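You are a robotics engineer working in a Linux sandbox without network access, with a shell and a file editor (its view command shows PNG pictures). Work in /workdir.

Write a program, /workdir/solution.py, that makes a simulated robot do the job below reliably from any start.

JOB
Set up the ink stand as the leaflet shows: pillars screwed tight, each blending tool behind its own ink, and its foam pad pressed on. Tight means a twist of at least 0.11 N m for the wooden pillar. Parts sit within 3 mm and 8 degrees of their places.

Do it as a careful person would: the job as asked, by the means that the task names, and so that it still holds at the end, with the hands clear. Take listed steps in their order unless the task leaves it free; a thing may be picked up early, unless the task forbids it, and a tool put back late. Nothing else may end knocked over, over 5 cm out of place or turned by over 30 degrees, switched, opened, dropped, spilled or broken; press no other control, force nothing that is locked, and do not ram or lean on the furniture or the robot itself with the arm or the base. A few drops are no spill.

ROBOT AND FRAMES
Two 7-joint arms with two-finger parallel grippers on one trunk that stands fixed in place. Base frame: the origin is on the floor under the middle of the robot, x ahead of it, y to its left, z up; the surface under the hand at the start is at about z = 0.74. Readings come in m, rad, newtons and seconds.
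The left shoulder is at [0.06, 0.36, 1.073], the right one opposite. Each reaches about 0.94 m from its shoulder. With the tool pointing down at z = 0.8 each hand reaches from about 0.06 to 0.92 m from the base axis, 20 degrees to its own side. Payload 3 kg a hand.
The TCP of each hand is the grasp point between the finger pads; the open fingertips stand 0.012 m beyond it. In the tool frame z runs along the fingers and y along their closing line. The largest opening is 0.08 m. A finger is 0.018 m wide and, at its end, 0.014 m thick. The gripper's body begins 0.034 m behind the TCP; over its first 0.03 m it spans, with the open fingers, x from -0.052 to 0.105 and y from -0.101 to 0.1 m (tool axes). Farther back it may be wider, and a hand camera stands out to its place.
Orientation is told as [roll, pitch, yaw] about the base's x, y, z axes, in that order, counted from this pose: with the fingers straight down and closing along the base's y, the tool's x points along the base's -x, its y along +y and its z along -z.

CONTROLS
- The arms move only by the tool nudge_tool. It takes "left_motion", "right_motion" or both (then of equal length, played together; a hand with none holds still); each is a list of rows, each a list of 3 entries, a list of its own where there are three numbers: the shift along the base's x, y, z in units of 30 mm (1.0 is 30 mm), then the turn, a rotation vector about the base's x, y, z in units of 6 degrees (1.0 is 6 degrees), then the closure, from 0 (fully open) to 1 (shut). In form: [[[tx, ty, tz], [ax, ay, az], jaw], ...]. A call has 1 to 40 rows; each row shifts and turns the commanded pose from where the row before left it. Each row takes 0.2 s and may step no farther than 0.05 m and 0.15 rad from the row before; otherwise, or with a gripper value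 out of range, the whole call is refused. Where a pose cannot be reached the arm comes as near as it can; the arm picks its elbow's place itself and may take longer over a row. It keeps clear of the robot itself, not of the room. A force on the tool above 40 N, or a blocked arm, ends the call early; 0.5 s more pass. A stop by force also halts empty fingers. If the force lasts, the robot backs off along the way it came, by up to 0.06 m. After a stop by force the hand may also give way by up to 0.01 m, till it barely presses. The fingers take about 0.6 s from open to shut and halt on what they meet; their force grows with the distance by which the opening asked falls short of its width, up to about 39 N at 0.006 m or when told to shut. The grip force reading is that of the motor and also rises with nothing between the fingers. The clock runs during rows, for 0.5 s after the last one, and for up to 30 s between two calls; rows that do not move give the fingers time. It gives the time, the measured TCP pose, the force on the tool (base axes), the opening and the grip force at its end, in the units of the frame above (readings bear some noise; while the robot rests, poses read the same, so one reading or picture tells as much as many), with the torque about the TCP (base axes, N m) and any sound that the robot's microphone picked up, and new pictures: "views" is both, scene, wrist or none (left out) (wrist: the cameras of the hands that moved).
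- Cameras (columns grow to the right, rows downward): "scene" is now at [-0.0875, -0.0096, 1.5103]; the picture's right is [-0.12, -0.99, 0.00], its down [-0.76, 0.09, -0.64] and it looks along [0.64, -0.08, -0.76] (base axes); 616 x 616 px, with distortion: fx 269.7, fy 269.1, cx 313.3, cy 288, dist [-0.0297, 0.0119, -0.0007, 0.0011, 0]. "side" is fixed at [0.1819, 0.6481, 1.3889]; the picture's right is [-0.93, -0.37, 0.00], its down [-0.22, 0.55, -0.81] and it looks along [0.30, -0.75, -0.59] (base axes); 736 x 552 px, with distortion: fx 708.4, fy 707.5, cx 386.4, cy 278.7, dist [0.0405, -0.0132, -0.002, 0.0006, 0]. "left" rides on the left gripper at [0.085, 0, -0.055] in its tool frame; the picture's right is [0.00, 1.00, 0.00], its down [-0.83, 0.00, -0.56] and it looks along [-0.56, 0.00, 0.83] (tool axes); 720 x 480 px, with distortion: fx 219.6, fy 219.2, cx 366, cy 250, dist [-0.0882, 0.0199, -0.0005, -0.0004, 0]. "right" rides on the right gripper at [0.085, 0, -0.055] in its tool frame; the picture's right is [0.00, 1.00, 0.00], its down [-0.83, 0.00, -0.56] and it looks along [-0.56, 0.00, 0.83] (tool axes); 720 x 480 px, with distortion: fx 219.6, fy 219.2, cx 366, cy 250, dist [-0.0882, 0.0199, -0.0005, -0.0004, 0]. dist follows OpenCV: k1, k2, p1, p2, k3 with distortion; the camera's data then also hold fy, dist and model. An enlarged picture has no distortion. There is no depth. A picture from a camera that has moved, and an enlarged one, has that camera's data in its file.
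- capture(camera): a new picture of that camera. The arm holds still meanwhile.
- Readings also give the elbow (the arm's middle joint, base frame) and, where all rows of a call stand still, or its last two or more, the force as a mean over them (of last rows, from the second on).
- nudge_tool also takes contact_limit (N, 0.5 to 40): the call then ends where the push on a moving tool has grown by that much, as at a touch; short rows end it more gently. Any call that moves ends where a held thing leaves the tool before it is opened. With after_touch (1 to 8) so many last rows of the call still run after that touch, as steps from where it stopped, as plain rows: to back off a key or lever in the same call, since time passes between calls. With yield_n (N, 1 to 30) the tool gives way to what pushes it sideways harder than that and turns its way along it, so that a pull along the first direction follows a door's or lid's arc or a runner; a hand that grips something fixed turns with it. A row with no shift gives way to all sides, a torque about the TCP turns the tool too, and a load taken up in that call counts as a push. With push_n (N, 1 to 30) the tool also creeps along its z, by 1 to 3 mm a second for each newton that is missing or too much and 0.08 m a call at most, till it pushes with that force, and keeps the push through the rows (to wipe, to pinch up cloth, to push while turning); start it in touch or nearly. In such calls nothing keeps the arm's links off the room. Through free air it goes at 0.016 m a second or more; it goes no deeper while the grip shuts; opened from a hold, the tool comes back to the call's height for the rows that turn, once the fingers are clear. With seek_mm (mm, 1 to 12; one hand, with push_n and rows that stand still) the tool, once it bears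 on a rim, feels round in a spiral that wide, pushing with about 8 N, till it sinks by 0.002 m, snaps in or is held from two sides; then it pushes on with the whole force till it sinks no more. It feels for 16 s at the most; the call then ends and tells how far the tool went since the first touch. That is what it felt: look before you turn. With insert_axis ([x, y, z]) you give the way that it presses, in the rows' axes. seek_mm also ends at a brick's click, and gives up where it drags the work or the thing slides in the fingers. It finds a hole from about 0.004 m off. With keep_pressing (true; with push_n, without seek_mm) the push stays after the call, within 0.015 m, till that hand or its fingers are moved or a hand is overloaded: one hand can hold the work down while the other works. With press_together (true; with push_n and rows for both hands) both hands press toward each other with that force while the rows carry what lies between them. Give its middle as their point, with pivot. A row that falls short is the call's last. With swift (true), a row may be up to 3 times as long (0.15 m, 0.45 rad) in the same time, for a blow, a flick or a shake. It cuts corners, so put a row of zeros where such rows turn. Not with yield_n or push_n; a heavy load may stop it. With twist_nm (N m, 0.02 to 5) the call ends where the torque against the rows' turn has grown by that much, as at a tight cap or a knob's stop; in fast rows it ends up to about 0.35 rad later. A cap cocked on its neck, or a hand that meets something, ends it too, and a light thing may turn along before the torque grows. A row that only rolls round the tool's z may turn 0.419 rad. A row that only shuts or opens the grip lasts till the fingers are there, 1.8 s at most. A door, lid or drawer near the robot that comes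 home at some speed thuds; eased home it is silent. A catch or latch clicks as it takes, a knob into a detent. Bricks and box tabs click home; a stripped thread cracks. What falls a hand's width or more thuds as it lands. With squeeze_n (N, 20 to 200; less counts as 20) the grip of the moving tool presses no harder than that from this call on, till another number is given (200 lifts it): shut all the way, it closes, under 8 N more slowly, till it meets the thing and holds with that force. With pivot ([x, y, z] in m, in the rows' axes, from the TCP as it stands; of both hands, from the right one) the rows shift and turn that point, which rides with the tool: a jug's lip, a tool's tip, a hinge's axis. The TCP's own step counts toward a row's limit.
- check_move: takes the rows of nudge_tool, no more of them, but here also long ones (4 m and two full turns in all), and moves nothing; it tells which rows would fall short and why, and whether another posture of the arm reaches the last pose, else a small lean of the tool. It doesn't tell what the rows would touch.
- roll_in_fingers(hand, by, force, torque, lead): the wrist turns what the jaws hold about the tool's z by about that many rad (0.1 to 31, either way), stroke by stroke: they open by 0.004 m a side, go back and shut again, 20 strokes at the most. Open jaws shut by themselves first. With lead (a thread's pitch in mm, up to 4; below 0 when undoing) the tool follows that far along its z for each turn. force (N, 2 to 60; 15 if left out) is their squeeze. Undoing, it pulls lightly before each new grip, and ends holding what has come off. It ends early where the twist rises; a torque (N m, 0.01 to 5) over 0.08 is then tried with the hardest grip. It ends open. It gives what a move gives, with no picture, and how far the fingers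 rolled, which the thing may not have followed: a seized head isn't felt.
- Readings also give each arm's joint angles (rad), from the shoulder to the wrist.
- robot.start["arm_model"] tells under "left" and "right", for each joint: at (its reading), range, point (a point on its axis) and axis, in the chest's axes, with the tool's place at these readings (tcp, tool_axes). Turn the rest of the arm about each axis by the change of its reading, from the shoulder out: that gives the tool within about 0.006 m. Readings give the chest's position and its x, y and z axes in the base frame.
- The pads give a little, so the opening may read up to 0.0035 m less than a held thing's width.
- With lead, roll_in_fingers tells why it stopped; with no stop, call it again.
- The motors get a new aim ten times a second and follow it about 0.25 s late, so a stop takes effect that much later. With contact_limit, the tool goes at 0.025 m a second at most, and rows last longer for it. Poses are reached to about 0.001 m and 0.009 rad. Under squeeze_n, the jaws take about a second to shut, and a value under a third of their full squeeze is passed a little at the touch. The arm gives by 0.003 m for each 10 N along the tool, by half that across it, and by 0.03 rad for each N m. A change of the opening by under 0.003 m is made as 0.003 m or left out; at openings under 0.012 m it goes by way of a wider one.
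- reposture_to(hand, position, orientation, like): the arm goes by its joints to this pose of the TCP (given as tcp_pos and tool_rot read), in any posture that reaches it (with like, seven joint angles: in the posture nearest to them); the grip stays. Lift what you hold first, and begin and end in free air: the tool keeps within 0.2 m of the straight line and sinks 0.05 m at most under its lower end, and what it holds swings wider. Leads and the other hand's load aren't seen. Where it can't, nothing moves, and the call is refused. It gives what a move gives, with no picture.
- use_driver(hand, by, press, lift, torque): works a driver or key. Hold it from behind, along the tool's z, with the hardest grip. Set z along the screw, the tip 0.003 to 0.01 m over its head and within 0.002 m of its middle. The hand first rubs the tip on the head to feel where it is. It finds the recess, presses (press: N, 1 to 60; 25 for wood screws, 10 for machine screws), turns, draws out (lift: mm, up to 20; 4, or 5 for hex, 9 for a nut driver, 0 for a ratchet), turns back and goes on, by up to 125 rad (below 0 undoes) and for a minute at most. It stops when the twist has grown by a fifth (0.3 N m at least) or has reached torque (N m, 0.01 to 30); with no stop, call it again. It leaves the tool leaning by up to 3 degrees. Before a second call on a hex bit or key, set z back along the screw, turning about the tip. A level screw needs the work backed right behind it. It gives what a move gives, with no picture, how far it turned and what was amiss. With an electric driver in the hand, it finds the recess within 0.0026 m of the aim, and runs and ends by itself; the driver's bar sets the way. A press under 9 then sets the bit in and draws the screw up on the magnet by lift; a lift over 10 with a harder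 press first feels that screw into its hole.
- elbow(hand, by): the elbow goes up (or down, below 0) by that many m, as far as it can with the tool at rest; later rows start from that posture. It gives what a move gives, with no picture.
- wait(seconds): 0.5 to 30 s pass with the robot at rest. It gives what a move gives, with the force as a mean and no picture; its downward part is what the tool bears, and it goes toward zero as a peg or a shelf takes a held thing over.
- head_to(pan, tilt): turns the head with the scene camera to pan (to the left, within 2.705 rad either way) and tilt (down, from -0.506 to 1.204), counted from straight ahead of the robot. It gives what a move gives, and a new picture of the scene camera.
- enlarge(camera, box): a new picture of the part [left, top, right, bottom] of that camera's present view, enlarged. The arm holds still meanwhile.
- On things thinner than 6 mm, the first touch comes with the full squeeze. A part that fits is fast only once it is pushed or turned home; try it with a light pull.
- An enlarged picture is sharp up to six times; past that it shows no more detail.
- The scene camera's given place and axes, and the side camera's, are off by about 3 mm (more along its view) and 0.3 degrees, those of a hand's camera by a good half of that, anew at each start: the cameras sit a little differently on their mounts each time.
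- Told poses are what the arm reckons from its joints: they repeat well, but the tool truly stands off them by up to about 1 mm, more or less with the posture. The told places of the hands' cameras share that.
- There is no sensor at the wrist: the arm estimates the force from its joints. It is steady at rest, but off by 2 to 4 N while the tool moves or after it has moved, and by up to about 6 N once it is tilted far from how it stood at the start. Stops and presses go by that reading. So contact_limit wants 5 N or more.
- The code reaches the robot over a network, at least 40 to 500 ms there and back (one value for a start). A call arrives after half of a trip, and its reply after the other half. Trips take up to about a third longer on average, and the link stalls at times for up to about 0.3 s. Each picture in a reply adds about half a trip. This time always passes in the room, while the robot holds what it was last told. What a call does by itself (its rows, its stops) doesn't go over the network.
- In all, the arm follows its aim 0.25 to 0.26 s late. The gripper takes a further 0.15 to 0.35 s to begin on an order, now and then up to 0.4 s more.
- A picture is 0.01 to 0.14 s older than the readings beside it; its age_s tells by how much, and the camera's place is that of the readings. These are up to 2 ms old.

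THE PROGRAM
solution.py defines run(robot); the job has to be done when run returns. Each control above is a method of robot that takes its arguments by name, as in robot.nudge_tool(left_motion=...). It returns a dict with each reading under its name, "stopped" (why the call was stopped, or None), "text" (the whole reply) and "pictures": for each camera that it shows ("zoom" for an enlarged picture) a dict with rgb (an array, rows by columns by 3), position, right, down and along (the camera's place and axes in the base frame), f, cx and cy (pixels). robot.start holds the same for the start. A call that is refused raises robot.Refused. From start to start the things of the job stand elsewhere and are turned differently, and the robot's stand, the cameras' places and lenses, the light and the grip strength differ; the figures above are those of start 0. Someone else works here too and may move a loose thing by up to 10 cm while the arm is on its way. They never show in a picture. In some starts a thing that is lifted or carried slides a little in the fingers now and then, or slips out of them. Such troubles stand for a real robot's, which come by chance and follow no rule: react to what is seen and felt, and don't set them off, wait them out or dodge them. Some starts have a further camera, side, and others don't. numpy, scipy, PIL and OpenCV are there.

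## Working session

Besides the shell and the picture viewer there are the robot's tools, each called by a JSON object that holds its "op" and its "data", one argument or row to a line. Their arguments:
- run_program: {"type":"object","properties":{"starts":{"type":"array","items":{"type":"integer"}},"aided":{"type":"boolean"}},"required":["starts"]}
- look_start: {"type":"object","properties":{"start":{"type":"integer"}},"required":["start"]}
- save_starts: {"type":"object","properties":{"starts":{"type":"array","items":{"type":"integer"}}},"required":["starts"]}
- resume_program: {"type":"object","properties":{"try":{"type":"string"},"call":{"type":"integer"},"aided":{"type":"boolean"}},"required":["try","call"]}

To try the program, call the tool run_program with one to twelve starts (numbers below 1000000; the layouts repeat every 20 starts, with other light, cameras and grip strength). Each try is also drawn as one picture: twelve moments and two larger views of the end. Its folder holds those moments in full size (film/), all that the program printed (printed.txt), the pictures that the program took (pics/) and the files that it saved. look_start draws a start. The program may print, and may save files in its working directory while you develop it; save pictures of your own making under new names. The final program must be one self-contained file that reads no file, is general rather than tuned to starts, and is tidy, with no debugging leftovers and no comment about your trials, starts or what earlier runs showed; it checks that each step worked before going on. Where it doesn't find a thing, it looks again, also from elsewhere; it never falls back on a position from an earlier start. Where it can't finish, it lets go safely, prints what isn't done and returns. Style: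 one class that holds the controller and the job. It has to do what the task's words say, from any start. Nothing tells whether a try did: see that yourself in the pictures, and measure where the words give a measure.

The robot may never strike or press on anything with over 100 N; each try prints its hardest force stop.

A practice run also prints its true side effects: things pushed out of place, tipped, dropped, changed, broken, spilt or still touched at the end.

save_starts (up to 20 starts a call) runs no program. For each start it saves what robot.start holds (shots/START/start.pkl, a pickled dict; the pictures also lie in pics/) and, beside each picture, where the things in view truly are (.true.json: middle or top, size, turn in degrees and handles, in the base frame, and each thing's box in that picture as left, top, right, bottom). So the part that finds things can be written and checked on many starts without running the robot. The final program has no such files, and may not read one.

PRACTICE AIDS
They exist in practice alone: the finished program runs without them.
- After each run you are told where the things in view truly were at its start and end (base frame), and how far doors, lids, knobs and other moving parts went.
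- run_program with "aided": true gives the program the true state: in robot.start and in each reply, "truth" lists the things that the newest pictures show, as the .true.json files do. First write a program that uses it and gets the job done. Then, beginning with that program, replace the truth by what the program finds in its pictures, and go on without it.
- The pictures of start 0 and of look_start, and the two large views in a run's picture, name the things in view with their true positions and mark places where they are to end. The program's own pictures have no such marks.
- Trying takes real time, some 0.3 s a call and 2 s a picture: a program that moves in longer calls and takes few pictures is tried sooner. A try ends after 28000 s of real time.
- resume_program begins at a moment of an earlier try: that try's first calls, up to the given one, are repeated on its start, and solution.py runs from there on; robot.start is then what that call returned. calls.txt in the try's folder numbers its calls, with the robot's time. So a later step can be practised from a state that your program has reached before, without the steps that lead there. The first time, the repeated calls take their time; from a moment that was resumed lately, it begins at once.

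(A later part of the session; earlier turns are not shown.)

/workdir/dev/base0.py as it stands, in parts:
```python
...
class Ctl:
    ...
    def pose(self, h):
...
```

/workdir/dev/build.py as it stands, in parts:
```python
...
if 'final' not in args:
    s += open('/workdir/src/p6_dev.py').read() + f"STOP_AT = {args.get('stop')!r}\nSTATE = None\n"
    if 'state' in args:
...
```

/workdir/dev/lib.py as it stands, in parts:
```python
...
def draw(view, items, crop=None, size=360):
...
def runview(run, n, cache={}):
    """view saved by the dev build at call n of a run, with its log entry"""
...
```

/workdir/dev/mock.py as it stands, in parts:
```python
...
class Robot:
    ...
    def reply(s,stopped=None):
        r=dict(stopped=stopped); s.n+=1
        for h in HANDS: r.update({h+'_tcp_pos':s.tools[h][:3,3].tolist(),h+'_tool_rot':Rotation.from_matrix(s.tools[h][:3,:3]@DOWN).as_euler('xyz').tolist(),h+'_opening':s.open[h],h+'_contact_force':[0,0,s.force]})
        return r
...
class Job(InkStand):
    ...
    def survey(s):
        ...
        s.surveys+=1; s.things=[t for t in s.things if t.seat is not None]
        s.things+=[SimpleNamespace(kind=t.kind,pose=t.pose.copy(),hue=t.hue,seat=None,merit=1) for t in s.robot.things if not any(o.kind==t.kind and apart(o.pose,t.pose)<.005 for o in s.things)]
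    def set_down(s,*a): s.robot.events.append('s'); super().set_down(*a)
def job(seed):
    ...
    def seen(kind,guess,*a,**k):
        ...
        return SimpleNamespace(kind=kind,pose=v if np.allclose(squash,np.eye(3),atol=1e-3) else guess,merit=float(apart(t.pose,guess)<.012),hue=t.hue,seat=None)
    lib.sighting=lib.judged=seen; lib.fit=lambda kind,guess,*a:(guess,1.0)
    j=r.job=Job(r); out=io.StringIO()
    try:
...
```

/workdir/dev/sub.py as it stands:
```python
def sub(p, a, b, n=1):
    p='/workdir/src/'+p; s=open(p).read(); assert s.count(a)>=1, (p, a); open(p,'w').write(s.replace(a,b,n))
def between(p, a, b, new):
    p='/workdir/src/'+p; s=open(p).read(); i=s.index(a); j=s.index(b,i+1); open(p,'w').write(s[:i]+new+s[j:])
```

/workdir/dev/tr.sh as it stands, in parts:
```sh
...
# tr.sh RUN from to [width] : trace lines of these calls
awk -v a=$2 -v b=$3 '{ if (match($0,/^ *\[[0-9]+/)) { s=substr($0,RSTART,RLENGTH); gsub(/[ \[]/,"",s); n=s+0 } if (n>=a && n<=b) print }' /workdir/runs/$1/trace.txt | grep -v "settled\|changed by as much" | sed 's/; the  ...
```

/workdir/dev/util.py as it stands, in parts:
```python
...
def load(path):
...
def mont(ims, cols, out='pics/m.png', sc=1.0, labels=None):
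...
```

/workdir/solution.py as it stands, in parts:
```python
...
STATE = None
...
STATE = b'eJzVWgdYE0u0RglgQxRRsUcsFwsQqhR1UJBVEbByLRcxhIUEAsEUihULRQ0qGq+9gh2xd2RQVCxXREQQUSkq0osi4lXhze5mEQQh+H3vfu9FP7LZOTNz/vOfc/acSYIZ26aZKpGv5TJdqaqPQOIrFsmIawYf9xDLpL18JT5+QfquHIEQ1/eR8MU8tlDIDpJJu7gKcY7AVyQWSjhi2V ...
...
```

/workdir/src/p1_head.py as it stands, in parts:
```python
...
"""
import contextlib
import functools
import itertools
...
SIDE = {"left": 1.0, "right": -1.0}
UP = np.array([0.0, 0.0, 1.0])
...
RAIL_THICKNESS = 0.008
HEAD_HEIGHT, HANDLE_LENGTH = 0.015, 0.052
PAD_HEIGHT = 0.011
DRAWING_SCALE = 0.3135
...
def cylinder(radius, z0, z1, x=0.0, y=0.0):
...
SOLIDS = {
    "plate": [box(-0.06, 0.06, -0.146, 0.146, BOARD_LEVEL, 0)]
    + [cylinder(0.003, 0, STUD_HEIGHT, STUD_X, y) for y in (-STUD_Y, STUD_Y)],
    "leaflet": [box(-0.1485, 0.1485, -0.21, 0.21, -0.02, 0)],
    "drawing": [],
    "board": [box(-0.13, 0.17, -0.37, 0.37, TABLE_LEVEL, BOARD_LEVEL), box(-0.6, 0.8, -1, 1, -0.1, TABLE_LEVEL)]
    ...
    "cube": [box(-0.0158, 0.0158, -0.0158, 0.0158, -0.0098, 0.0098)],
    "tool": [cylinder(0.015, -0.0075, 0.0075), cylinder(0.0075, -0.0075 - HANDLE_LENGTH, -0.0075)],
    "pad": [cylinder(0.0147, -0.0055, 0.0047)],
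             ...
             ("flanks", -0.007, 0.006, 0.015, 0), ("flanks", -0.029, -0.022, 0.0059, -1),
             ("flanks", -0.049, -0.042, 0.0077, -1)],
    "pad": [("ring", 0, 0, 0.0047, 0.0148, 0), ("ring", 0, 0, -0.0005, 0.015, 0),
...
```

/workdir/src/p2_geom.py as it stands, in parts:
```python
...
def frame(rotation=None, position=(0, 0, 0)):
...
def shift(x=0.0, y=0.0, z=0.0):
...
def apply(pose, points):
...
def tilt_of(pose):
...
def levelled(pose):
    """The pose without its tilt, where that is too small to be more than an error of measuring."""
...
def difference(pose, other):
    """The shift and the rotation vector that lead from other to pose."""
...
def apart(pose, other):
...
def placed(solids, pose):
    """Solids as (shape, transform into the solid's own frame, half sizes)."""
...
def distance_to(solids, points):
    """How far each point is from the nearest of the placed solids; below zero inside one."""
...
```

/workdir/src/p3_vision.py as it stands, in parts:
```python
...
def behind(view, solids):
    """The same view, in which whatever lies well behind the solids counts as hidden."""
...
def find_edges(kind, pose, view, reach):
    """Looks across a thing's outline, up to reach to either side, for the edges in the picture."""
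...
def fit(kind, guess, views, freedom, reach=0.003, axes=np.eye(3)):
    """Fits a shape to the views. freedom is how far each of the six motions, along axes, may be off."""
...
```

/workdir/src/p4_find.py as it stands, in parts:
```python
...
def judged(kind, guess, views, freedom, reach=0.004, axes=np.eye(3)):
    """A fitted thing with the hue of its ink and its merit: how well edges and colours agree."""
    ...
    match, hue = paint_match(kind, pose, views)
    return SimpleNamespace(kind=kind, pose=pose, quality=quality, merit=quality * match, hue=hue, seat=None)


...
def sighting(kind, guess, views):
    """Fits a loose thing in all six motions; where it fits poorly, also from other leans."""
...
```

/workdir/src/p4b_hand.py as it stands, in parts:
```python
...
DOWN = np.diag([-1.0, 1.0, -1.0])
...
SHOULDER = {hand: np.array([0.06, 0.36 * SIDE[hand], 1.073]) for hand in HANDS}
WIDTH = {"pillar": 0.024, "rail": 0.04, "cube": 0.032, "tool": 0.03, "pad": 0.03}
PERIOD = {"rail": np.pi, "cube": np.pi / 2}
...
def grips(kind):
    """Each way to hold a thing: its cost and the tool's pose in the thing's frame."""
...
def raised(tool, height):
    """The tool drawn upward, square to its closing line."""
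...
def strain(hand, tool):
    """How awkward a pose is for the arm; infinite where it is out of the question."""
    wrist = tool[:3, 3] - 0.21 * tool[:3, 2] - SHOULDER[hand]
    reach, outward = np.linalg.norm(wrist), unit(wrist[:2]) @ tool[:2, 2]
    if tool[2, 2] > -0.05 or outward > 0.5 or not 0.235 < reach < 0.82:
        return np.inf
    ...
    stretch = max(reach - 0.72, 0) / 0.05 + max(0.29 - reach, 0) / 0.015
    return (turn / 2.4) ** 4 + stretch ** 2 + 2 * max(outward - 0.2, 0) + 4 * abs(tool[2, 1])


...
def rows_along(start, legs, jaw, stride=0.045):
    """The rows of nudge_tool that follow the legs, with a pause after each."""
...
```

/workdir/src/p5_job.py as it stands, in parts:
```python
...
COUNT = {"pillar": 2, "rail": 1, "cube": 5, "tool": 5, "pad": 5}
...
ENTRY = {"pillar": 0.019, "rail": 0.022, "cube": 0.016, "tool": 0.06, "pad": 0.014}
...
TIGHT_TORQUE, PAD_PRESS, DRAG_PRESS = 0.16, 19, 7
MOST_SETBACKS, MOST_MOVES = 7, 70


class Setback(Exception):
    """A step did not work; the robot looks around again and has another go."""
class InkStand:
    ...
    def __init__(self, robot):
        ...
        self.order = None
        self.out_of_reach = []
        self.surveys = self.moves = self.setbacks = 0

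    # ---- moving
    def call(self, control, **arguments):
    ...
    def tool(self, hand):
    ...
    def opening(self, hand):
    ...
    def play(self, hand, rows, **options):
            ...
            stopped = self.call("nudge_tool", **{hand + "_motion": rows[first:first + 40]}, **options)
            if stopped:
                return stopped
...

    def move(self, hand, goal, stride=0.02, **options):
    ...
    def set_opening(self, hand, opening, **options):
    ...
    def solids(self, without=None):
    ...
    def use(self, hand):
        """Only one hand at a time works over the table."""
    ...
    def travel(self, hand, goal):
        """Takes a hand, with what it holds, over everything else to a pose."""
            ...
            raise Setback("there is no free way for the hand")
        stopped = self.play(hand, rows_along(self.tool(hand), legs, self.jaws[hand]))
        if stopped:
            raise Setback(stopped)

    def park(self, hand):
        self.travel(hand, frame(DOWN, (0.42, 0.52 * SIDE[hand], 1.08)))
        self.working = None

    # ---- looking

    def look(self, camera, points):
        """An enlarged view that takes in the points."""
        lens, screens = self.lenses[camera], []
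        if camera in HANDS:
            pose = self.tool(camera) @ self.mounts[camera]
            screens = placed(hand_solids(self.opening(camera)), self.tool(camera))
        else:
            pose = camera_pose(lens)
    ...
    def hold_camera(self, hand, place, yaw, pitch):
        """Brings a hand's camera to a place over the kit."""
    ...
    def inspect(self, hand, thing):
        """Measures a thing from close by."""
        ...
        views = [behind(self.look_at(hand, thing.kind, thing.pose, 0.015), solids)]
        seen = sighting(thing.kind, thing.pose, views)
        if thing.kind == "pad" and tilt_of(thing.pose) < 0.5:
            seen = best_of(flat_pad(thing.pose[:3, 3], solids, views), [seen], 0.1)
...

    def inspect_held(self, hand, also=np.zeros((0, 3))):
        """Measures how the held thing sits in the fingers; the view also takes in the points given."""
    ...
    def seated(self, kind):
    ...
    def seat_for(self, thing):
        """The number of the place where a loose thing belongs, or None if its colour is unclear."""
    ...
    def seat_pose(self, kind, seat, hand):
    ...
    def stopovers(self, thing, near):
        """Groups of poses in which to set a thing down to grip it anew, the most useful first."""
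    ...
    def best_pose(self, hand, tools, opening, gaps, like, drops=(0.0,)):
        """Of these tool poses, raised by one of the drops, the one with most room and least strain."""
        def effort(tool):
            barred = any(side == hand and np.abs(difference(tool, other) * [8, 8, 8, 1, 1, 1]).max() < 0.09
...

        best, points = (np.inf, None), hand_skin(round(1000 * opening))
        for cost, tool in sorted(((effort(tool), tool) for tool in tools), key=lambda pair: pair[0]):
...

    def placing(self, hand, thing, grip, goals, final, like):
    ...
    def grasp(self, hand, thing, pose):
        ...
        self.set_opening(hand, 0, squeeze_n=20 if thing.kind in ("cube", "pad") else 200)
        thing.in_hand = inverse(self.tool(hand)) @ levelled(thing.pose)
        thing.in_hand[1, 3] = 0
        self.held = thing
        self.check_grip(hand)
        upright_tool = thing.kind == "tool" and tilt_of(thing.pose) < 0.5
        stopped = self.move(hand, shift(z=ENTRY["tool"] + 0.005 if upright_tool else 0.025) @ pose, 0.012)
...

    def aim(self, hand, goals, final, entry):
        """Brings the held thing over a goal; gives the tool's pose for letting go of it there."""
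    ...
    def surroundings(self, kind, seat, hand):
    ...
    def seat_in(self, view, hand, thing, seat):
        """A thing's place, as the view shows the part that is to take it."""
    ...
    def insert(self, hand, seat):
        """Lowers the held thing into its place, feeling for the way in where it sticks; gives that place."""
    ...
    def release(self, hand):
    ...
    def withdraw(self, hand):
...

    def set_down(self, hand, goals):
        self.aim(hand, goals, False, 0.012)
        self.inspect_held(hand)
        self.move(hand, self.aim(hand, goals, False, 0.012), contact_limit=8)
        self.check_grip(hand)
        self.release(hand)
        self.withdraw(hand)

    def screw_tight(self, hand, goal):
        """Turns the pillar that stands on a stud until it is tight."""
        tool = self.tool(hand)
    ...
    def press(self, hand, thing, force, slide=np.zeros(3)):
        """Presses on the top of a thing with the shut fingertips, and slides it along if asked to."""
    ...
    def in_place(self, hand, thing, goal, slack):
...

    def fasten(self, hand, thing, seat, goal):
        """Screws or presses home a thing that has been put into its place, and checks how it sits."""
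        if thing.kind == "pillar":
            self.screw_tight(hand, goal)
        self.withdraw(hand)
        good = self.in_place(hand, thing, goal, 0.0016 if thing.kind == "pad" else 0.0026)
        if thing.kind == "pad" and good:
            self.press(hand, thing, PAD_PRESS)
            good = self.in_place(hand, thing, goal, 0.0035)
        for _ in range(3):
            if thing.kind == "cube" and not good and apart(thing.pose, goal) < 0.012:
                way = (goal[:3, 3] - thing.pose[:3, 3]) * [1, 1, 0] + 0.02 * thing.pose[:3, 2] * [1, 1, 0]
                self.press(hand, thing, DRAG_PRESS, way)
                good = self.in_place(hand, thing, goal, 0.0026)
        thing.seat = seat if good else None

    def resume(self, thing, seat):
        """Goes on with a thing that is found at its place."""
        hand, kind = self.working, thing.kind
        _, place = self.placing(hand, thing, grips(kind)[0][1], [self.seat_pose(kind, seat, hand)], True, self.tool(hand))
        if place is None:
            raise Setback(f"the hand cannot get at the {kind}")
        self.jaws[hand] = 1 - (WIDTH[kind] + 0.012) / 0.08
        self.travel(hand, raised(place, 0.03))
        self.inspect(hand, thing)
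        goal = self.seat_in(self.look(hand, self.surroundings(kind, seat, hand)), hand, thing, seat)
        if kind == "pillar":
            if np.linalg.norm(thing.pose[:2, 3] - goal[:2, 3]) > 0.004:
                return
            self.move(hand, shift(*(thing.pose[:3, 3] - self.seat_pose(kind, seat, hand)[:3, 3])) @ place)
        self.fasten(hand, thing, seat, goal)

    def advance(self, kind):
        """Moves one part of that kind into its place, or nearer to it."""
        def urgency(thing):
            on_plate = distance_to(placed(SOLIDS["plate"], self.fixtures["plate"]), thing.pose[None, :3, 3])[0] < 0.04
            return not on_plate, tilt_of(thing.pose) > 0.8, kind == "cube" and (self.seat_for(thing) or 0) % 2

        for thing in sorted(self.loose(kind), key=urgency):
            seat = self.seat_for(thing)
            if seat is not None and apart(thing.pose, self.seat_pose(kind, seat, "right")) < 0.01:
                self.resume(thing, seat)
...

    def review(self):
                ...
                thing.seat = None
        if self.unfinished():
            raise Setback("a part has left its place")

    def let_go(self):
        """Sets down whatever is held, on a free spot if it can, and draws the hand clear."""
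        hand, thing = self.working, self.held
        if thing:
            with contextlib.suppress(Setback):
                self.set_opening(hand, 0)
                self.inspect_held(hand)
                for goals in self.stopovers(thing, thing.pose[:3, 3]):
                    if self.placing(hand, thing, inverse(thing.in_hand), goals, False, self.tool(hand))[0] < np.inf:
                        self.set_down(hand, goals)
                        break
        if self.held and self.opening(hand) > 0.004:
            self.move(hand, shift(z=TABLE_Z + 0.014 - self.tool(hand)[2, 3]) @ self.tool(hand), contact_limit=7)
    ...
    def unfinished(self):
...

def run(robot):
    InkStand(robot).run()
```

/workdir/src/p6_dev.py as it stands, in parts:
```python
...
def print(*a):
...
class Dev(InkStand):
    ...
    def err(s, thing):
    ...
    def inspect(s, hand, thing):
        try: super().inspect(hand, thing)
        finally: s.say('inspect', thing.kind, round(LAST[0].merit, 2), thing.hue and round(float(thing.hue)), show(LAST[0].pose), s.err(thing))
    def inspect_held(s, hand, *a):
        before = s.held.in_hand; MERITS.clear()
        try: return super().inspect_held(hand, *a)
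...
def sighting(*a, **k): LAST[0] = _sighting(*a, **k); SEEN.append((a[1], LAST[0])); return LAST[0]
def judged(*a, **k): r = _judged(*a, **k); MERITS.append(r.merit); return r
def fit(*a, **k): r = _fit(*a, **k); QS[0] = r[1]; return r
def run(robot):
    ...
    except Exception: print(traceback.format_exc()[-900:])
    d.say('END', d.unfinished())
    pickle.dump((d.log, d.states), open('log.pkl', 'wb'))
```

```bash
cd /workdir && grep -h "held tool" runs/012_start5/trace.txt | sed 's/ cpu[0-9]*//; s/, / /g' | cut -c1-150; cat > /tmp/a.py <<'E'
import sys; sys.path.insert(0,'/workdir/dev')
from lib import *
ims=[]
for run,n in (('012_start5',275),('012_start16',263),('012_start8',332)):
    v,e=runview(run,n); tool=e['tool']
    t=min((SimpleNamespace(**t) for t in e['things'] if t['kind']=='tool' and 'in_hand' in t and t['seat'] is None),key=lambda t:0)
    g=tool@t.in_hand; p,q=fit('tool',g,[v],[0.002, 0.0005, 0.004, 0.02, 0.1, 0.02],.003,tool[:3,:3])
    p2,q2=fit('tool',g,[v],[0.002, 0.0005, 0.004, 0.005, 0.005, 0.02],.003,tool[:3,:3])
    print(q,q2,(difference(inverse(tool)@p,t.in_hand)*1000).round(1),(difference(inverse(tool)@p2,t.in_hand)*1000).round(1))
    f=find_edges('tool',p2,v,.001); print([(round(np.median(f.offset[f.index==k])*1000,2),(f.index==k).sum()) for k in range(5) if (f.index==k).any()])
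    ims.append(draw(v,[('tool',p2)],(apply(p,[0,0,-.015]),.035),400))
mont(ims,3)
E
OMP_NUM_THREADS=1 python /tmp/a.py
```

```text
[257 568s] held tool [0.96 0.96] open 0.0287 change [-0.3 0.3 -0.3] [-0.0 -1.9 -0.0] | red err [1.0 -1.4 -0.4] t0
[275 593s] held tool [0.98 0.98] open 0.0287 change [-0.6 0.3 -0.6] [0.5 -1.3 0.0] | yellow err [0.7 -1.5 -0.1] t0
[297 621s] held tool [0.98 0.98] open 0.0287 change [-0.3 0.4 -0.3] [0.2 -1.8 0.0] | blue err [0.4 -1.8 -0.4] t0
[319 646s] held tool [0.93 0.93] open 0.0287 change [-0.5 0.3 -0.2] [-0.1 -1.9 -0.0] | brown err [1.1 -2.2 -0.1] t0
[337 669s] held tool [0.96 0.96] open 0.0287 change [-0.4 0.3 -0.3] [0.2 -1.8 0.0] | green err [1.0 -1.5 0.0] t0
0.9798821805335296 0.9118010412234598 [ -0.6   0.3  -0.6   8.4 -23.6   0.2] [-0.2  0.3 -1.   0.9 -0.8  0. ]
[(np.float64(0.04), np.int64(36)), (np.float64(-0.02), np.int64(20)), (np.float64(-0.08), np.int64(1)), (np.float64(-0.16), np.int64(8))]
0.9372358676321851 0.9584228298232215 [ -0.5   0.1  -0.1  -1.2 -47.7  -0.1] [-0.1  0.3 -0.7  0.6  0.4  0.1]
[(np.float64(-0.03), np.int64(37)), (np.float64(0.04), np.int64(22)), (np.float64(0.2), np.int64(1)), (np.float64(-0.23), np.int64(8))]
0.9693289380344664 0.8855127572459194 [ -0.3   0.1   0.1   4.4 -32.    0.1] [ 0.1  0.1 -0.3  1.1  0.   0. ]
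[(np.float64(0.03), np.int64(36)), (np.float64(-0.0), np.int64(22)), (np.float64(0.03), np.int64(1)), (np.float64(-0.25), np.int64(8))]
```

View /workdir/pics/m.png

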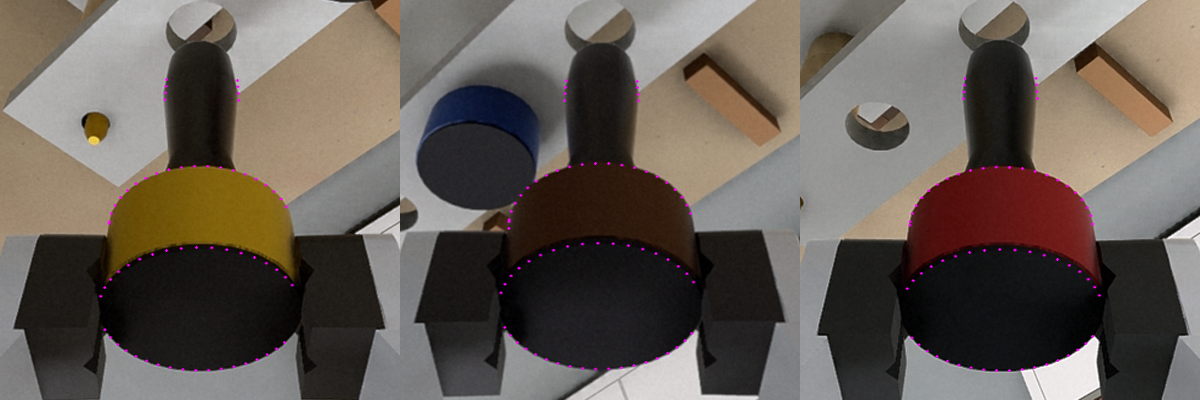

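```bash
cd /workdir && PYTHONPATH=dev python - <<'E'
from sub import *
sub('p1_head.py','''    "tool": [cylinder(0.015, -0.0075, 0.0075), cylinder(0.0075, -0.0075 - HANDLE_LENGTH, -0.0075)],''','''    "tool": [cylinder(0.015, -0.0075, 0.0075), cylinder(0.0059, -0.034, -0.0075),
             cylinder(0.0075, -0.053, -0.034), cylinder(0.0045, -0.0595, -0.053)],''')
sub('p1_head.py','''("flanks", -0.049, -0.042, 0.0077, -1)],''','''("flanks", -0.049, -0.042, 0.0075, -1), ("ring", 0, 0, -0.0595, 0.0045, -1)],''')
sub('p1_head.py','''HEAD_HEIGHT, HANDLE_LENGTH = 0.015, 0.052
PAD_HEIGHT = 0.011''','''HEAD_HEIGHT, PAD_HEIGHT = 0.015, 0.011''')
E
grep -n HANDLE_LENGTH src/* dev/*; OMP_NUM_THREADS=1 python /tmp/a.py;  OMP_NUM_THREADS=1 python dev/t_pad.py held tool 012_start{0,5,8,16} | head -5; OMP_NUM_THREADS=1 python dev/t_pad.py inspect tool 012_start{0,5,8,16} | head -5
```

```text
0.951762019397247 0.9084295284791477 [ -0.3   0.3  -0.8   6.  -15.5   0.1] [-0.2  0.2 -0.9  1.6 -1.5  0.1]
[(np.float64(0.05), np.int64(36)), (np.float64(-0.0), np.int64(20)), (np.float64(-0.08), np.int64(1)), (np.float64(0.17), np.int64(8)), (np.float64(0.05), np.int64(8))]
0.9210196810270032 0.9419462489679461 [-0.1  0.2 -0.6  0.8 -4.3  0. ] [-0.1  0.3 -0.7  0.5  0.2  0. ]
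[(np.float64(-0.03), np.int64(37)), (np.float64(0.04), np.int64(22)), (np.float64(0.2), np.int64(1)), (np.float64(0.17), np.int64(8)), (np.float64(-0.03), np.int64(8))]
0.9410938854590994 0.8906509313460208 [  0.1   0.1  -0.1   4.6 -18.9   0.1] [ 0.   0.1 -0.2  1.7 -0.5  0. ]
[(np.float64(0.02), np.int64(36)), (np.float64(0.02), np.int64(22)), (np.float64(0.03), np.int64(2)), (np.float64(0.06), np.int64(8)), (np.float64(-0.04), np.int64(8))]
20 mean [ 0.8  -0.82 -0.32] sd [0.43 0.42 0.63] time 0.06 q [0.9  0.9  0.94]
012_start0 275 brown [ 1.3 -0.7  0.6] 0.7 0 0.9 0.9  0.1
012_start5 319 brown [ 0.7 -1.4  0.2] 0.7 0 0.91 0.91  0.0
012_start8 310 green [ 0.1 -1.6 -1.1] 1.1 0 0.93 0.93  0.0
012_start8 371 blue [ 0.2 -1.6 -0.9] 1.3 0 0.94 0.94  0.1Traceback (most recent call last):
  File "/workdir/dev/t_pad.py", line 38, in <module>
    E=np.array([r[3] for r in R if not r[8]]); print(len(R),'mean',E.mean(0).round(2),'sd',E.std(0).round(2),'time',np.mean([r[-1] for r in R]).round(2),'q',np.percentile([r[6] for r in R if r[6]],[0,10,50]).round(2))
                                                                                                                                                             ~~~~~~~~~~~~~^^^^^^^^^^^^^^^^^^^^^^^^^^^^^^^^^^^^^
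    return _quantile_unchecked(
        a, q, axis, out, overwrite_input, method, keepdims, weights)
    return _ureduce(a,
                    func=_quantile_ureduce_func,
    ...<5 lines>...
                    overwrite_input=overwrite_input,
                    method=method)
    r = func(a, **kwargs)
    result = _quantile(arr,
                       quantiles=q,
    ...<2 lines>...
                       out=out,
                       weights=wgt)
    slices_having_nans = np.isnan(arr[-1, ...])
                                  ~~~^^^^^^^^^
IndexError: index -1 is out of bounds for axis 0 with size 0
```

```bash
cd /workdir && sed -i 's/("flanks", -0.049, -0.042, 0.0075, -1)/("flanks", -0.049, -0.042, 0.0076, -1)/' src/p1_head.py; grep -B6 -A6 "blocked" runs/012_start8/trace.txt | sed 's/ cpu[0-9]*//; s/, / /g' | cut -c1-260; grep -h "plan pillar" runs/012_*/trace.txt | grep False | sed 's/.*plan pillar//; s/, / /g' | awk 'NR%2==0' | cut -c1-160; grep -h "release at" runs/012_*/trace.txt | sed 's/.*\] \[/[/' | awk -F, '$3>1 || $3<-1' | head -20
```

```text
[93 322s] inspect pillar 0.93 None [455.2 99.0 801.1] tilt 0.1 yaw -135.0 
[93 322s] IN PLACE pillar [0.8 0.3 -0.1] 0.1
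[93 322s] ADVANCE pillar
[95 322s] plan pillar 1 right cost 3.4 final False open 0.036 pick [525.8 -477.1 757.2] rpy [0.0 -17.1 -21.0] place [509.2 -270.7 802.4] rpy [0.0 76.0 -15.0]
[97 328s] inspect pillar 0.93 None [543.4 -483.8 752.9] tilt 89.8 yaw 126.9 
[99 328s] plan pillar 1 right cost 2.9 final False open 0.036 pick [525.6 -476.8 757.3] rpy [0.0 -13.8 -21.6] place [509.2 -270.7 802.4] rpy [0.0 76.0 -15.0]
  [104] nudge_tool stopped: stopped in row 17 (right hand): the arm was blocked; the commanded pose is now the measured one
Setback: stopped in row 17 (right hand): the arm was blocked; the commanded pose is now the measured one
[106 341s] held pillar [0.92 0.92] open 0.0227 change [-1.0 -0.0 0.8] [0.0 -0.2 0.2] 
  [107] nudge_tool stopped: stopped in row 2 (right hand): the arm was blocked; the commanded pose is now the measured one
  [108] nudge_tool stopped: stopped in row 2 (right hand): the arm was blocked; the commanded pose is now the measured one
[123 369s] survey [93.8 278.1 43.9]
     pillar 0.92 None [507.2 -270.7 783.0] tilt 0.2 yaw 0.0 
     rail 0.92 None [554.7 -30.1 763.8] tilt 3.3 yaw -0.0 | five err [-0.3 -0.1 -0.2] t0
     cube 0.87 222 [313.3 -149.2 760.1] tilt 0.9 yaw 75.2 | blue err [0.3 -0.2 0.1] t0
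     cube 0.86 -1 [566.6 -347.1 759.7] tilt 2.1 yaw 75.9 | red err [0.6 -0.1 -0.3] t0
     cube 0.84 133 [343.9 -372.3 759.9] tilt 5.7 yaw -1.5 | green err [-0.1 -0.3 -0.1] t0
 0 right cost 4.6 final False open 0.036 pick [670.6 -313.5 767.5] rpy [0.0 34.6 48.1] place [544.9 -144.1 822.5] rpy [0.0 -55.0 90.0]
 1 right cost 3.2 final False open 0.036 pick [649.3 -462.9 767.0] rpy [0.0 -14.2 52.5] place [605.7 -315.5 802.4] rpy [0.0 76.0 75.0]
 1 right cost 4.1 final False open 0.036 pick [566.2 -414.7 766.2] rpy [0.0 -14.9 -179.2] place [506.7 -315.3 801.9] rpy [0.0 76.0 75.0]
 1 right cost 4.4 final False open 0.036 pick [730.0 -417.7 766.3] rpy [0.0 -21.9 154.0] place [654.7 -295.6 802.4] rpy [0.0 68.0 90.0]
 0 right cost 3.6 final False open 0.036 pick [468.4 -247.1 766.7] rpy [0.0 -13.9 0.6] place [448.0 -66.5 820.4] rpy [-0.0 76.0 45.0]
 1 right cost 3.4 final False open 0.036 pick [525.8 -477.1 757.2] rpy [0.0 -17.1 -21.0] place [509.2 -270.7 802.4] rpy [0.0 76.0 -15.0]
[-1.012, 1.114, 1.119, 2.382, 0.077, 0.25, -1.796]
[-1.386, -0.524, 2.424, 2.58, 1.262, 0.073, -0.127]
[-2.115, -0.335, 2.862, 2.855, 0.44, -0.281, 0.34]
[-1.546, -0.494, 2.519, 2.508, 0.173, 0.072, 0.873]
[-2.007, -1.234, 2.464, 1.185, 0.284, 2.199, -0.433]
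[-1.59, -0.67, 2.44, 2.0, 0.696, 0.675, -0.639]
[-1.501, -0.438, 2.114, 2.541, 0.833, 0.482, -0.103]
[-1.433, -0.531, 2.176, 2.3, 0.744, 0.66, -1.393]
[-0.906, -1.051, 2.033, 2.438, 1.564, 0.59, -0.089]
[2.08, 0.848, -1.031, 2.346, 1.251, 0.552, 0.087]
[2.14, 0.824, -1.049, 2.539, 1.538, 0.4, -0.211]
```

```bash
cd /workdir && PYTHONPATH=dev python - <<'E'
from sub import *
sub('p4b_hand.py','''    if tool[2, 2] > -0.05 or outward > 0.5 or not 0.235 < reach < 0.82:''','''    if tool[2, 2] > -0.05 or not -0.6 < outward < 0.5 or not 0.235 < reach < 0.82:''')
sub('p4b_hand.py','''2 * max(outward - 0.2, 0)''','''2 * max(abs(outward) - 0.2, 0)''')
sub('p4b_hand.py','''    wrist = tool[:3, 3] - 0.21 * tool[:3, 2] - SHOULDER[hand]''','''    wrist = apply(tool, WRIST) - SHOULDER[hand]''')
sub('p4b_hand.py','''WIDTH = {''','''WRIST = (0, 0, -0.21)
EASY_POSTURE = [0, -0.3, 0, 2.4, 0, 1.0, 0]
WIDTH = {''')
sub('p1_head.py','import contextlib\n','import collections\nimport contextlib\n')
sub('p4_find.py','''    return SimpleNamespace(kind=kind, pose=pose, quality=quality, merit=quality * match, hue=hue, seat=None)''','''    return SimpleNamespace(kind=kind, pose=pose, quality=quality, merit=quality * match, hue=hue,
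                           seat=None, checked=False)''')
sub('p5_job.py','''        self.out_of_reach = []
''','''        self.out_of_reach = []
        self.misses = collections.Counter()
''')
between('p5_job.py','''        stopped = self.play(hand, rows_along(self.tool(hand), legs, self.jaws[hand]))''','    # ---- looking','''        stopped = self.play(hand, rows_along(self.tool(hand), legs, self.jaws[hand]))
        if stopped:
            if "blocked" in stopped:
                self.out_of_reach.append((hand, goal))
            raise Setback(stopped)

    def twisted(self, hand):
        return abs(self.readings[hand + "_joint angles"][2]) > 1.5

    def park(self, hand):
        position = [0.42, 0.52 * SIDE[hand], 1.08]
        self.travel(hand, frame(DOWN, position))
        if self.twisted(hand):
            with contextlib.suppress(self.robot.Refused):
                self.call("reposture_to", hand=hand, position=position, orientation=[0, 0, 0], like=EASY_POSTURE)

''')
between('p5_job.py','''        def effort(tool):''','''        best, points = (np.inf''','''        leaflet = placed(SOLIDS["leaflet"], self.fixtures["leaflet"])

        def effort(tool):
            cost = strain(hand, tool) + 0.15 * np.linalg.norm(tool[:3, :3] - like[:3, :3])
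            if cost == np.inf or distance_to(leaflet, apply(tool, [WRIST]))[0] < 0.08 + 0.1 * np.hypot(*tool[:2, 2]):
                return np.inf
            barred = any(side == hand and np.abs(difference(tool, other) * [8, 8, 8, 1, 1, 1]).max() < 0.09
                         for side, other in self.out_of_reach)
            return np.inf if barred else cost

''')
between('p5_job.py','''    def fasten(''','''    def advance(''','''    def fasten(self, hand, thing, seat, goal):
        """Screws or presses home a thing that has been put into its place, and checks how it sits."""
        if thing.kind == "pillar":
            self.screw_tight(hand, goal)
        self.withdraw(hand)
        centring = 0.0016 + 0.0005 * self.misses["pad", seat] if thing.kind == "pad" else np.inf
        good = self.in_place(hand, thing, goal, min(centring, SLACK))
        if thing.kind == "pad" and good:
            self.press(hand, thing, PAD_PRESS)
            good = self.in_place(hand, thing, goal, SLACK + 0.0006)
        for _ in range(3):
            if thing.kind == "cube" and not good and apart(thing.pose, goal) < 0.012:
                way = (goal[:3, 3] - thing.pose[:3, 3]) * [1, 1, 0] + 0.02 * thing.pose[:3, 2] * [1, 1, 0]
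                self.press(hand, thing, DRAG_PRESS, way)
                good = self.in_place(hand, thing, goal, SLACK)
        thing.seat, thing.checked = seat if good else None, True
        self.misses[thing.kind, seat] += not good

    def resume(self, thing, seat):
        """Goes on with a thing that is found at its place."""
        hand, kind = self.working, thing.kind
        self.jaws[hand] = 1 - (WIDTH[kind] + 0.012) / 0.08
        self.hold_camera(hand, apply(inverse(self.plates[hand]), thing.pose[:3, 3]) + [-0.11, 0, 0.165], 0, 0)
        self.inspect(hand, thing)
        goal = self.seat_in(self.look(hand, self.surroundings(kind, seat, hand)), hand, thing, seat)
        if kind == "pillar":
            _, place = self.placing(hand, thing, grips(kind)[0][1], [shift(*thing.pose[:3, 3])], True, self.tool(hand))
            if place is None or np.linalg.norm(thing.pose[:2, 3] - goal[:2, 3]) > 0.004:
                return
            self.travel(hand, raised(place, 0.03))
            self.move(hand, place, contact_limit=12)
        self.fasten(hand, thing, seat, goal)

''')
sub('p5_job.py','''            return not on_plate, tilt_of(thing.pose) > 0.8, kind == "cube" and (self.seat_for(thing) or 0) % 2
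''','''            seat = self.seat_for(thing) or 0
            return self.misses[kind, seat] // 3, not on_plate, tilt_of(thing.pose) > 0.8, kind == "cube" and seat % 2
''')
sub('p5_job.py','''            if seat is not None and apart(thing.pose, self.seat_pose(kind, seat, "right")) < 0.01:''','''            if seat is not None and not thing.checked and apart(thing.pose, self.seat_pose(kind, seat, "right")) < 0.01:''')
between('p5_job.py','''            seen = sighting(thing.kind, thing.pose, views)
            if seen.merit < 0.45 or''','''        if self.unfinished():''','''            seen = sighting(thing.kind, thing.pose, [behind(view, self.solids(thing)) for view in views])
            if seen.merit < 0.45 or apart(seen.pose, thing.pose) > 0.005:
                seat, thing.seat = thing.seat, None
                self.resume(thing, seat)
''')
between('p5_job.py','''    def let_go(''','''        if self.held and self.opening''','''    def let_go(self):
        """Puts whatever is held back, or else on a free spot, and draws the hand clear."""
        hand, thing = self.working, self.held
        if thing:
            self.set_opening(hand, 0)
            spots = itertools.chain([[thing.origin]], self.stopovers(thing, thing.pose[:3, 3]))
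            for goals in itertools.takewhile(lambda _: self.held and self.opening(hand) > 0.004, spots):
                with contextlib.suppress(Setback):
                    self.set_down(hand, goals)
''')
sub('p5_job.py','''        thing.in_hand = inverse(self.tool(hand)) @ levelled(thing.pose)
''','''        thing.origin = levelled(thing.pose)
        thing.in_hand = inverse(self.tool(hand)) @ thing.origin
''')
between('p5_job.py','''        upright_tool =''','''        if stopped:''','''        stopped = self.move(hand, shift(z=clearance(thing.kind, thing.pose) + 0.013) @ pose, 0.012)
''')
between('p5_job.py','''    def set_down(''','''        self.release(hand)
        self.withdraw(hand)

    def screw''','''    def set_down(self, hand, goals):
        entry = clearance(self.held.kind, goals[0])
        self.aim(hand, goals, False, entry)
        with contextlib.suppress(Setback):
            self.inspect_held(hand)
        place = self.aim(hand, goals, False, entry)
        self.move(hand, place, contact_limit=8)
        if apart(self.tool(hand), place) > 0.015:
            raise Setback(f"something is in the way of the {self.held.kind}")
''')
sub('p5_job.py','''MOST_SETBACKS, MOST_MOVES = 7, 70

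''','''SLACK = 0.0026
MOST_SETBACKS, MOST_MOVES = 7, 70


def clearance(kind, pose):
    """How far a thing has to rise from where it rests to be free."""
    return ENTRY["tool"] if kind == "tool" and tilt_of(pose) < 0.5 else 0.012

''')
sub('p6_dev.py','''        before = s.held.in_hand; MERITS.clear()''','''        before = s.held.in_hand; MERITS.clear()''')
sub('p6_dev.py','''def judged(*a, **k): r = _judged(*a, **k); MERITS.append(r.merit); return r
def fit(*a, **k): r = _fit(*a, **k); QS[0] = r[1]; return r''','''def fit(*a, **k): r = _fit(*a, **k); QS[0] = r[1]; MERITS.append(r[1]); return r''')
sub('p6_dev.py','''round(float(thing.hue)), show(LAST[0].pose), s.err(thing))''','''round(float(thing.hue)), show(thing.pose), s.err(thing))''')
s=open('/workdir/dev/mock.py').read()
s=s.replace("h+'_contact_force':[0,0,s.force]}","h+'_contact_force':[0,0,s.force],h+'_joint angles':[0]*7}").replace("seat=None,merit=1)","seat=None,merit=1,checked=False)")
s=s.replace("lib.fit=lambda kind,guess,*a:(guess,1.0)","lib.fit=lambda kind,guess,*a:(guess,1.0) if len(a)<4 else (lambda x:(x.pose,x.merit))(seen(kind,guess))")
open('/workdir/dev/mock.py','w').write(s)
E
OMP_NUM_THREADS=1 python dev/mock.py 0 $(seq 0 19)
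```

```text
0 ok 23s 271 calls: s s s 
1 ok 20s 258 calls: s s 
2 ok 18s 239 calls:  
3 ok 19s 248 calls: s 
4 ok 22s 260 calls: s s 
5 ok 19s 249 calls: s 
6 ok 21s 260 calls: s s 
7 ok 21s 247 calls: s 
8 ok 21s 259 calls: s s 
9 ok 17s 238 calls:  
10 ok 19s 257 calls: s s 
11 ok 20s 259 calls: s s 
12 ok 21s 258 calls: s s 
13 ok 21s 259 calls: s s 
14 ok 17s 238 calls:  
15 ok 21s 258 calls: s s 
16 ok 21s 247 calls: s 
17 ok 19s 259 calls: s s 
18 ok 21s 258 calls: s s 
19 ok 21s 249 calls: s 
```

```bash
cd /workdir && ls runs/012_start0 runs/012_start0/film | head -30; tail -5 runs/012_start0/printed.txt; python - <<'E'
import pickle
log=pickle.load(open('/workdir/runs/012_start0/log.pkl','rb'))[0]
e=log[max(log)]
print(list(e['truth'])); print(list(e['truth'].values())[0])
E
```

```text
runs/012_start0:
calls.txt
film
film.png
log.pkl
pics
printed.txt
solution.py
trace.txt

runs/012_start0/film:
00_0s.png
01_22s.png
02_49s.png
03_99s.png
04_126s.png
05_257s.png
06_449s.png
07_558s.png
08_688s.png
09_848s.png
10_1044s.png
11_1281s.png
Not done: 1 of 5 cubes are not in place.
[741 1281s cpu139] END ['cube']
['five hole rail', 'brown ink cube', 'brown blending tool', 'brown foam pad', 'blue ink cube', 'blue blending tool', 'blue foam pad', 'green ink cube', 'green blending tool', 'green foam pad', 'red ink cube', 'red blending tool', 'red foam pad', 'yellow ink cube', 'yellow blending tool', 'yellow foam pad']
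{'name': 'five hole rail', 'centre': [0.556, -0.081, 0.838], 'size': [0.284, 0.04, 0.008], 'yaw': -90.0, 'tilt': 0, 'foot_top_z': [0.834, 0.842]}
```

```bash
cd /workdir && PYTHONPATH=dev python - <<'E'
from sub import *
sub('p5_job.py','''                with contextlib.suppress(Setback):
                    self.set_down(hand, goals)''','''                with contextlib.suppress(Setback, self.robot.Refused):
                    self.set_down(hand, goals)''')
sub('p6_dev.py','''    d.say('END', d.unfinished())
''','''    d.say('END', d.unfinished())
    try:
        if spy.truth: report(d)
    except Exception: print(traceback.format_exc()[-500:])
''')
sub('p6_dev.py','''def run(robot):
''','''PULL = False
def report(d):
    spy = d.robot; spy.capture(camera='scene'); T = spy.truth
    P = np.array([t for t in spy.r.start['truth'] if 'rail' in t['name']][0]['centre']) + [-.13, 0, .004] if not STATE else d.plates['right'][:3, 3]
    errs = {}
    for n, t in T.items():
        kind = next((k for k in COUNT if k in n), None)
        if kind in (None, 'pillar'): continue
        seat = 0 if kind == 'rail' else d.order.index(n.split()[0])
        e = t['centre'] - (P + (inverse(d.plates['right']) @ d.seat_pose(kind, seat, 'right'))[:3, 3] - UP * .026 * (kind == 'tool'))
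        errs.setdefault(kind, []).append(round(float(np.linalg.norm(e)) * 1000, 1) + 100 * (t['tilt'] > 4))
    d.say('END', 'true errors', errs)
    if PULL:
        out = []
        for thing in d.seated('pad'):
            hand = d.working; name = d.order[thing.seat]
            _, place = d.placing(hand, thing, grips('pad')[0][1], [thing.pose], False, d.tool(hand))
            d.jaws[hand] = 1 - .04 / .08; d.travel(hand, raised(place, .02)); d.move(hand, shift(z=.001) @ place)
            d.set_opening(hand, 0, squeeze_n=20); d.move(hand, shift(z=.006) @ place); spy.capture(camera=hand)
            out.append(round(1000 * (T[name + ' blending tool']['centre'][2] - .824)))
            d.move(hand, shift(z=.001) @ place); d.set_opening(hand, .04); d.withdraw(hand)
        d.use(None); d.say('END', 'tools lifted by', out)
def run(robot):
''')
E
OMP_NUM_THREADS=1 python dev/mock.py 0 0 5; python dev/build.py set='PULL=True'
```

```text
0 ok 25s 271 calls: s s s 
5 ok 20s 249 calls: s 
['/workdir/src/p1_head.py', '/workdir/src/p2_geom.py', '/workdir/src/p3_vision.py', '/workdir/src/p4_find.py', '/workdir/src/p4b_hand.py', '/workdir/src/p5_job.py'] 1650 lines
```

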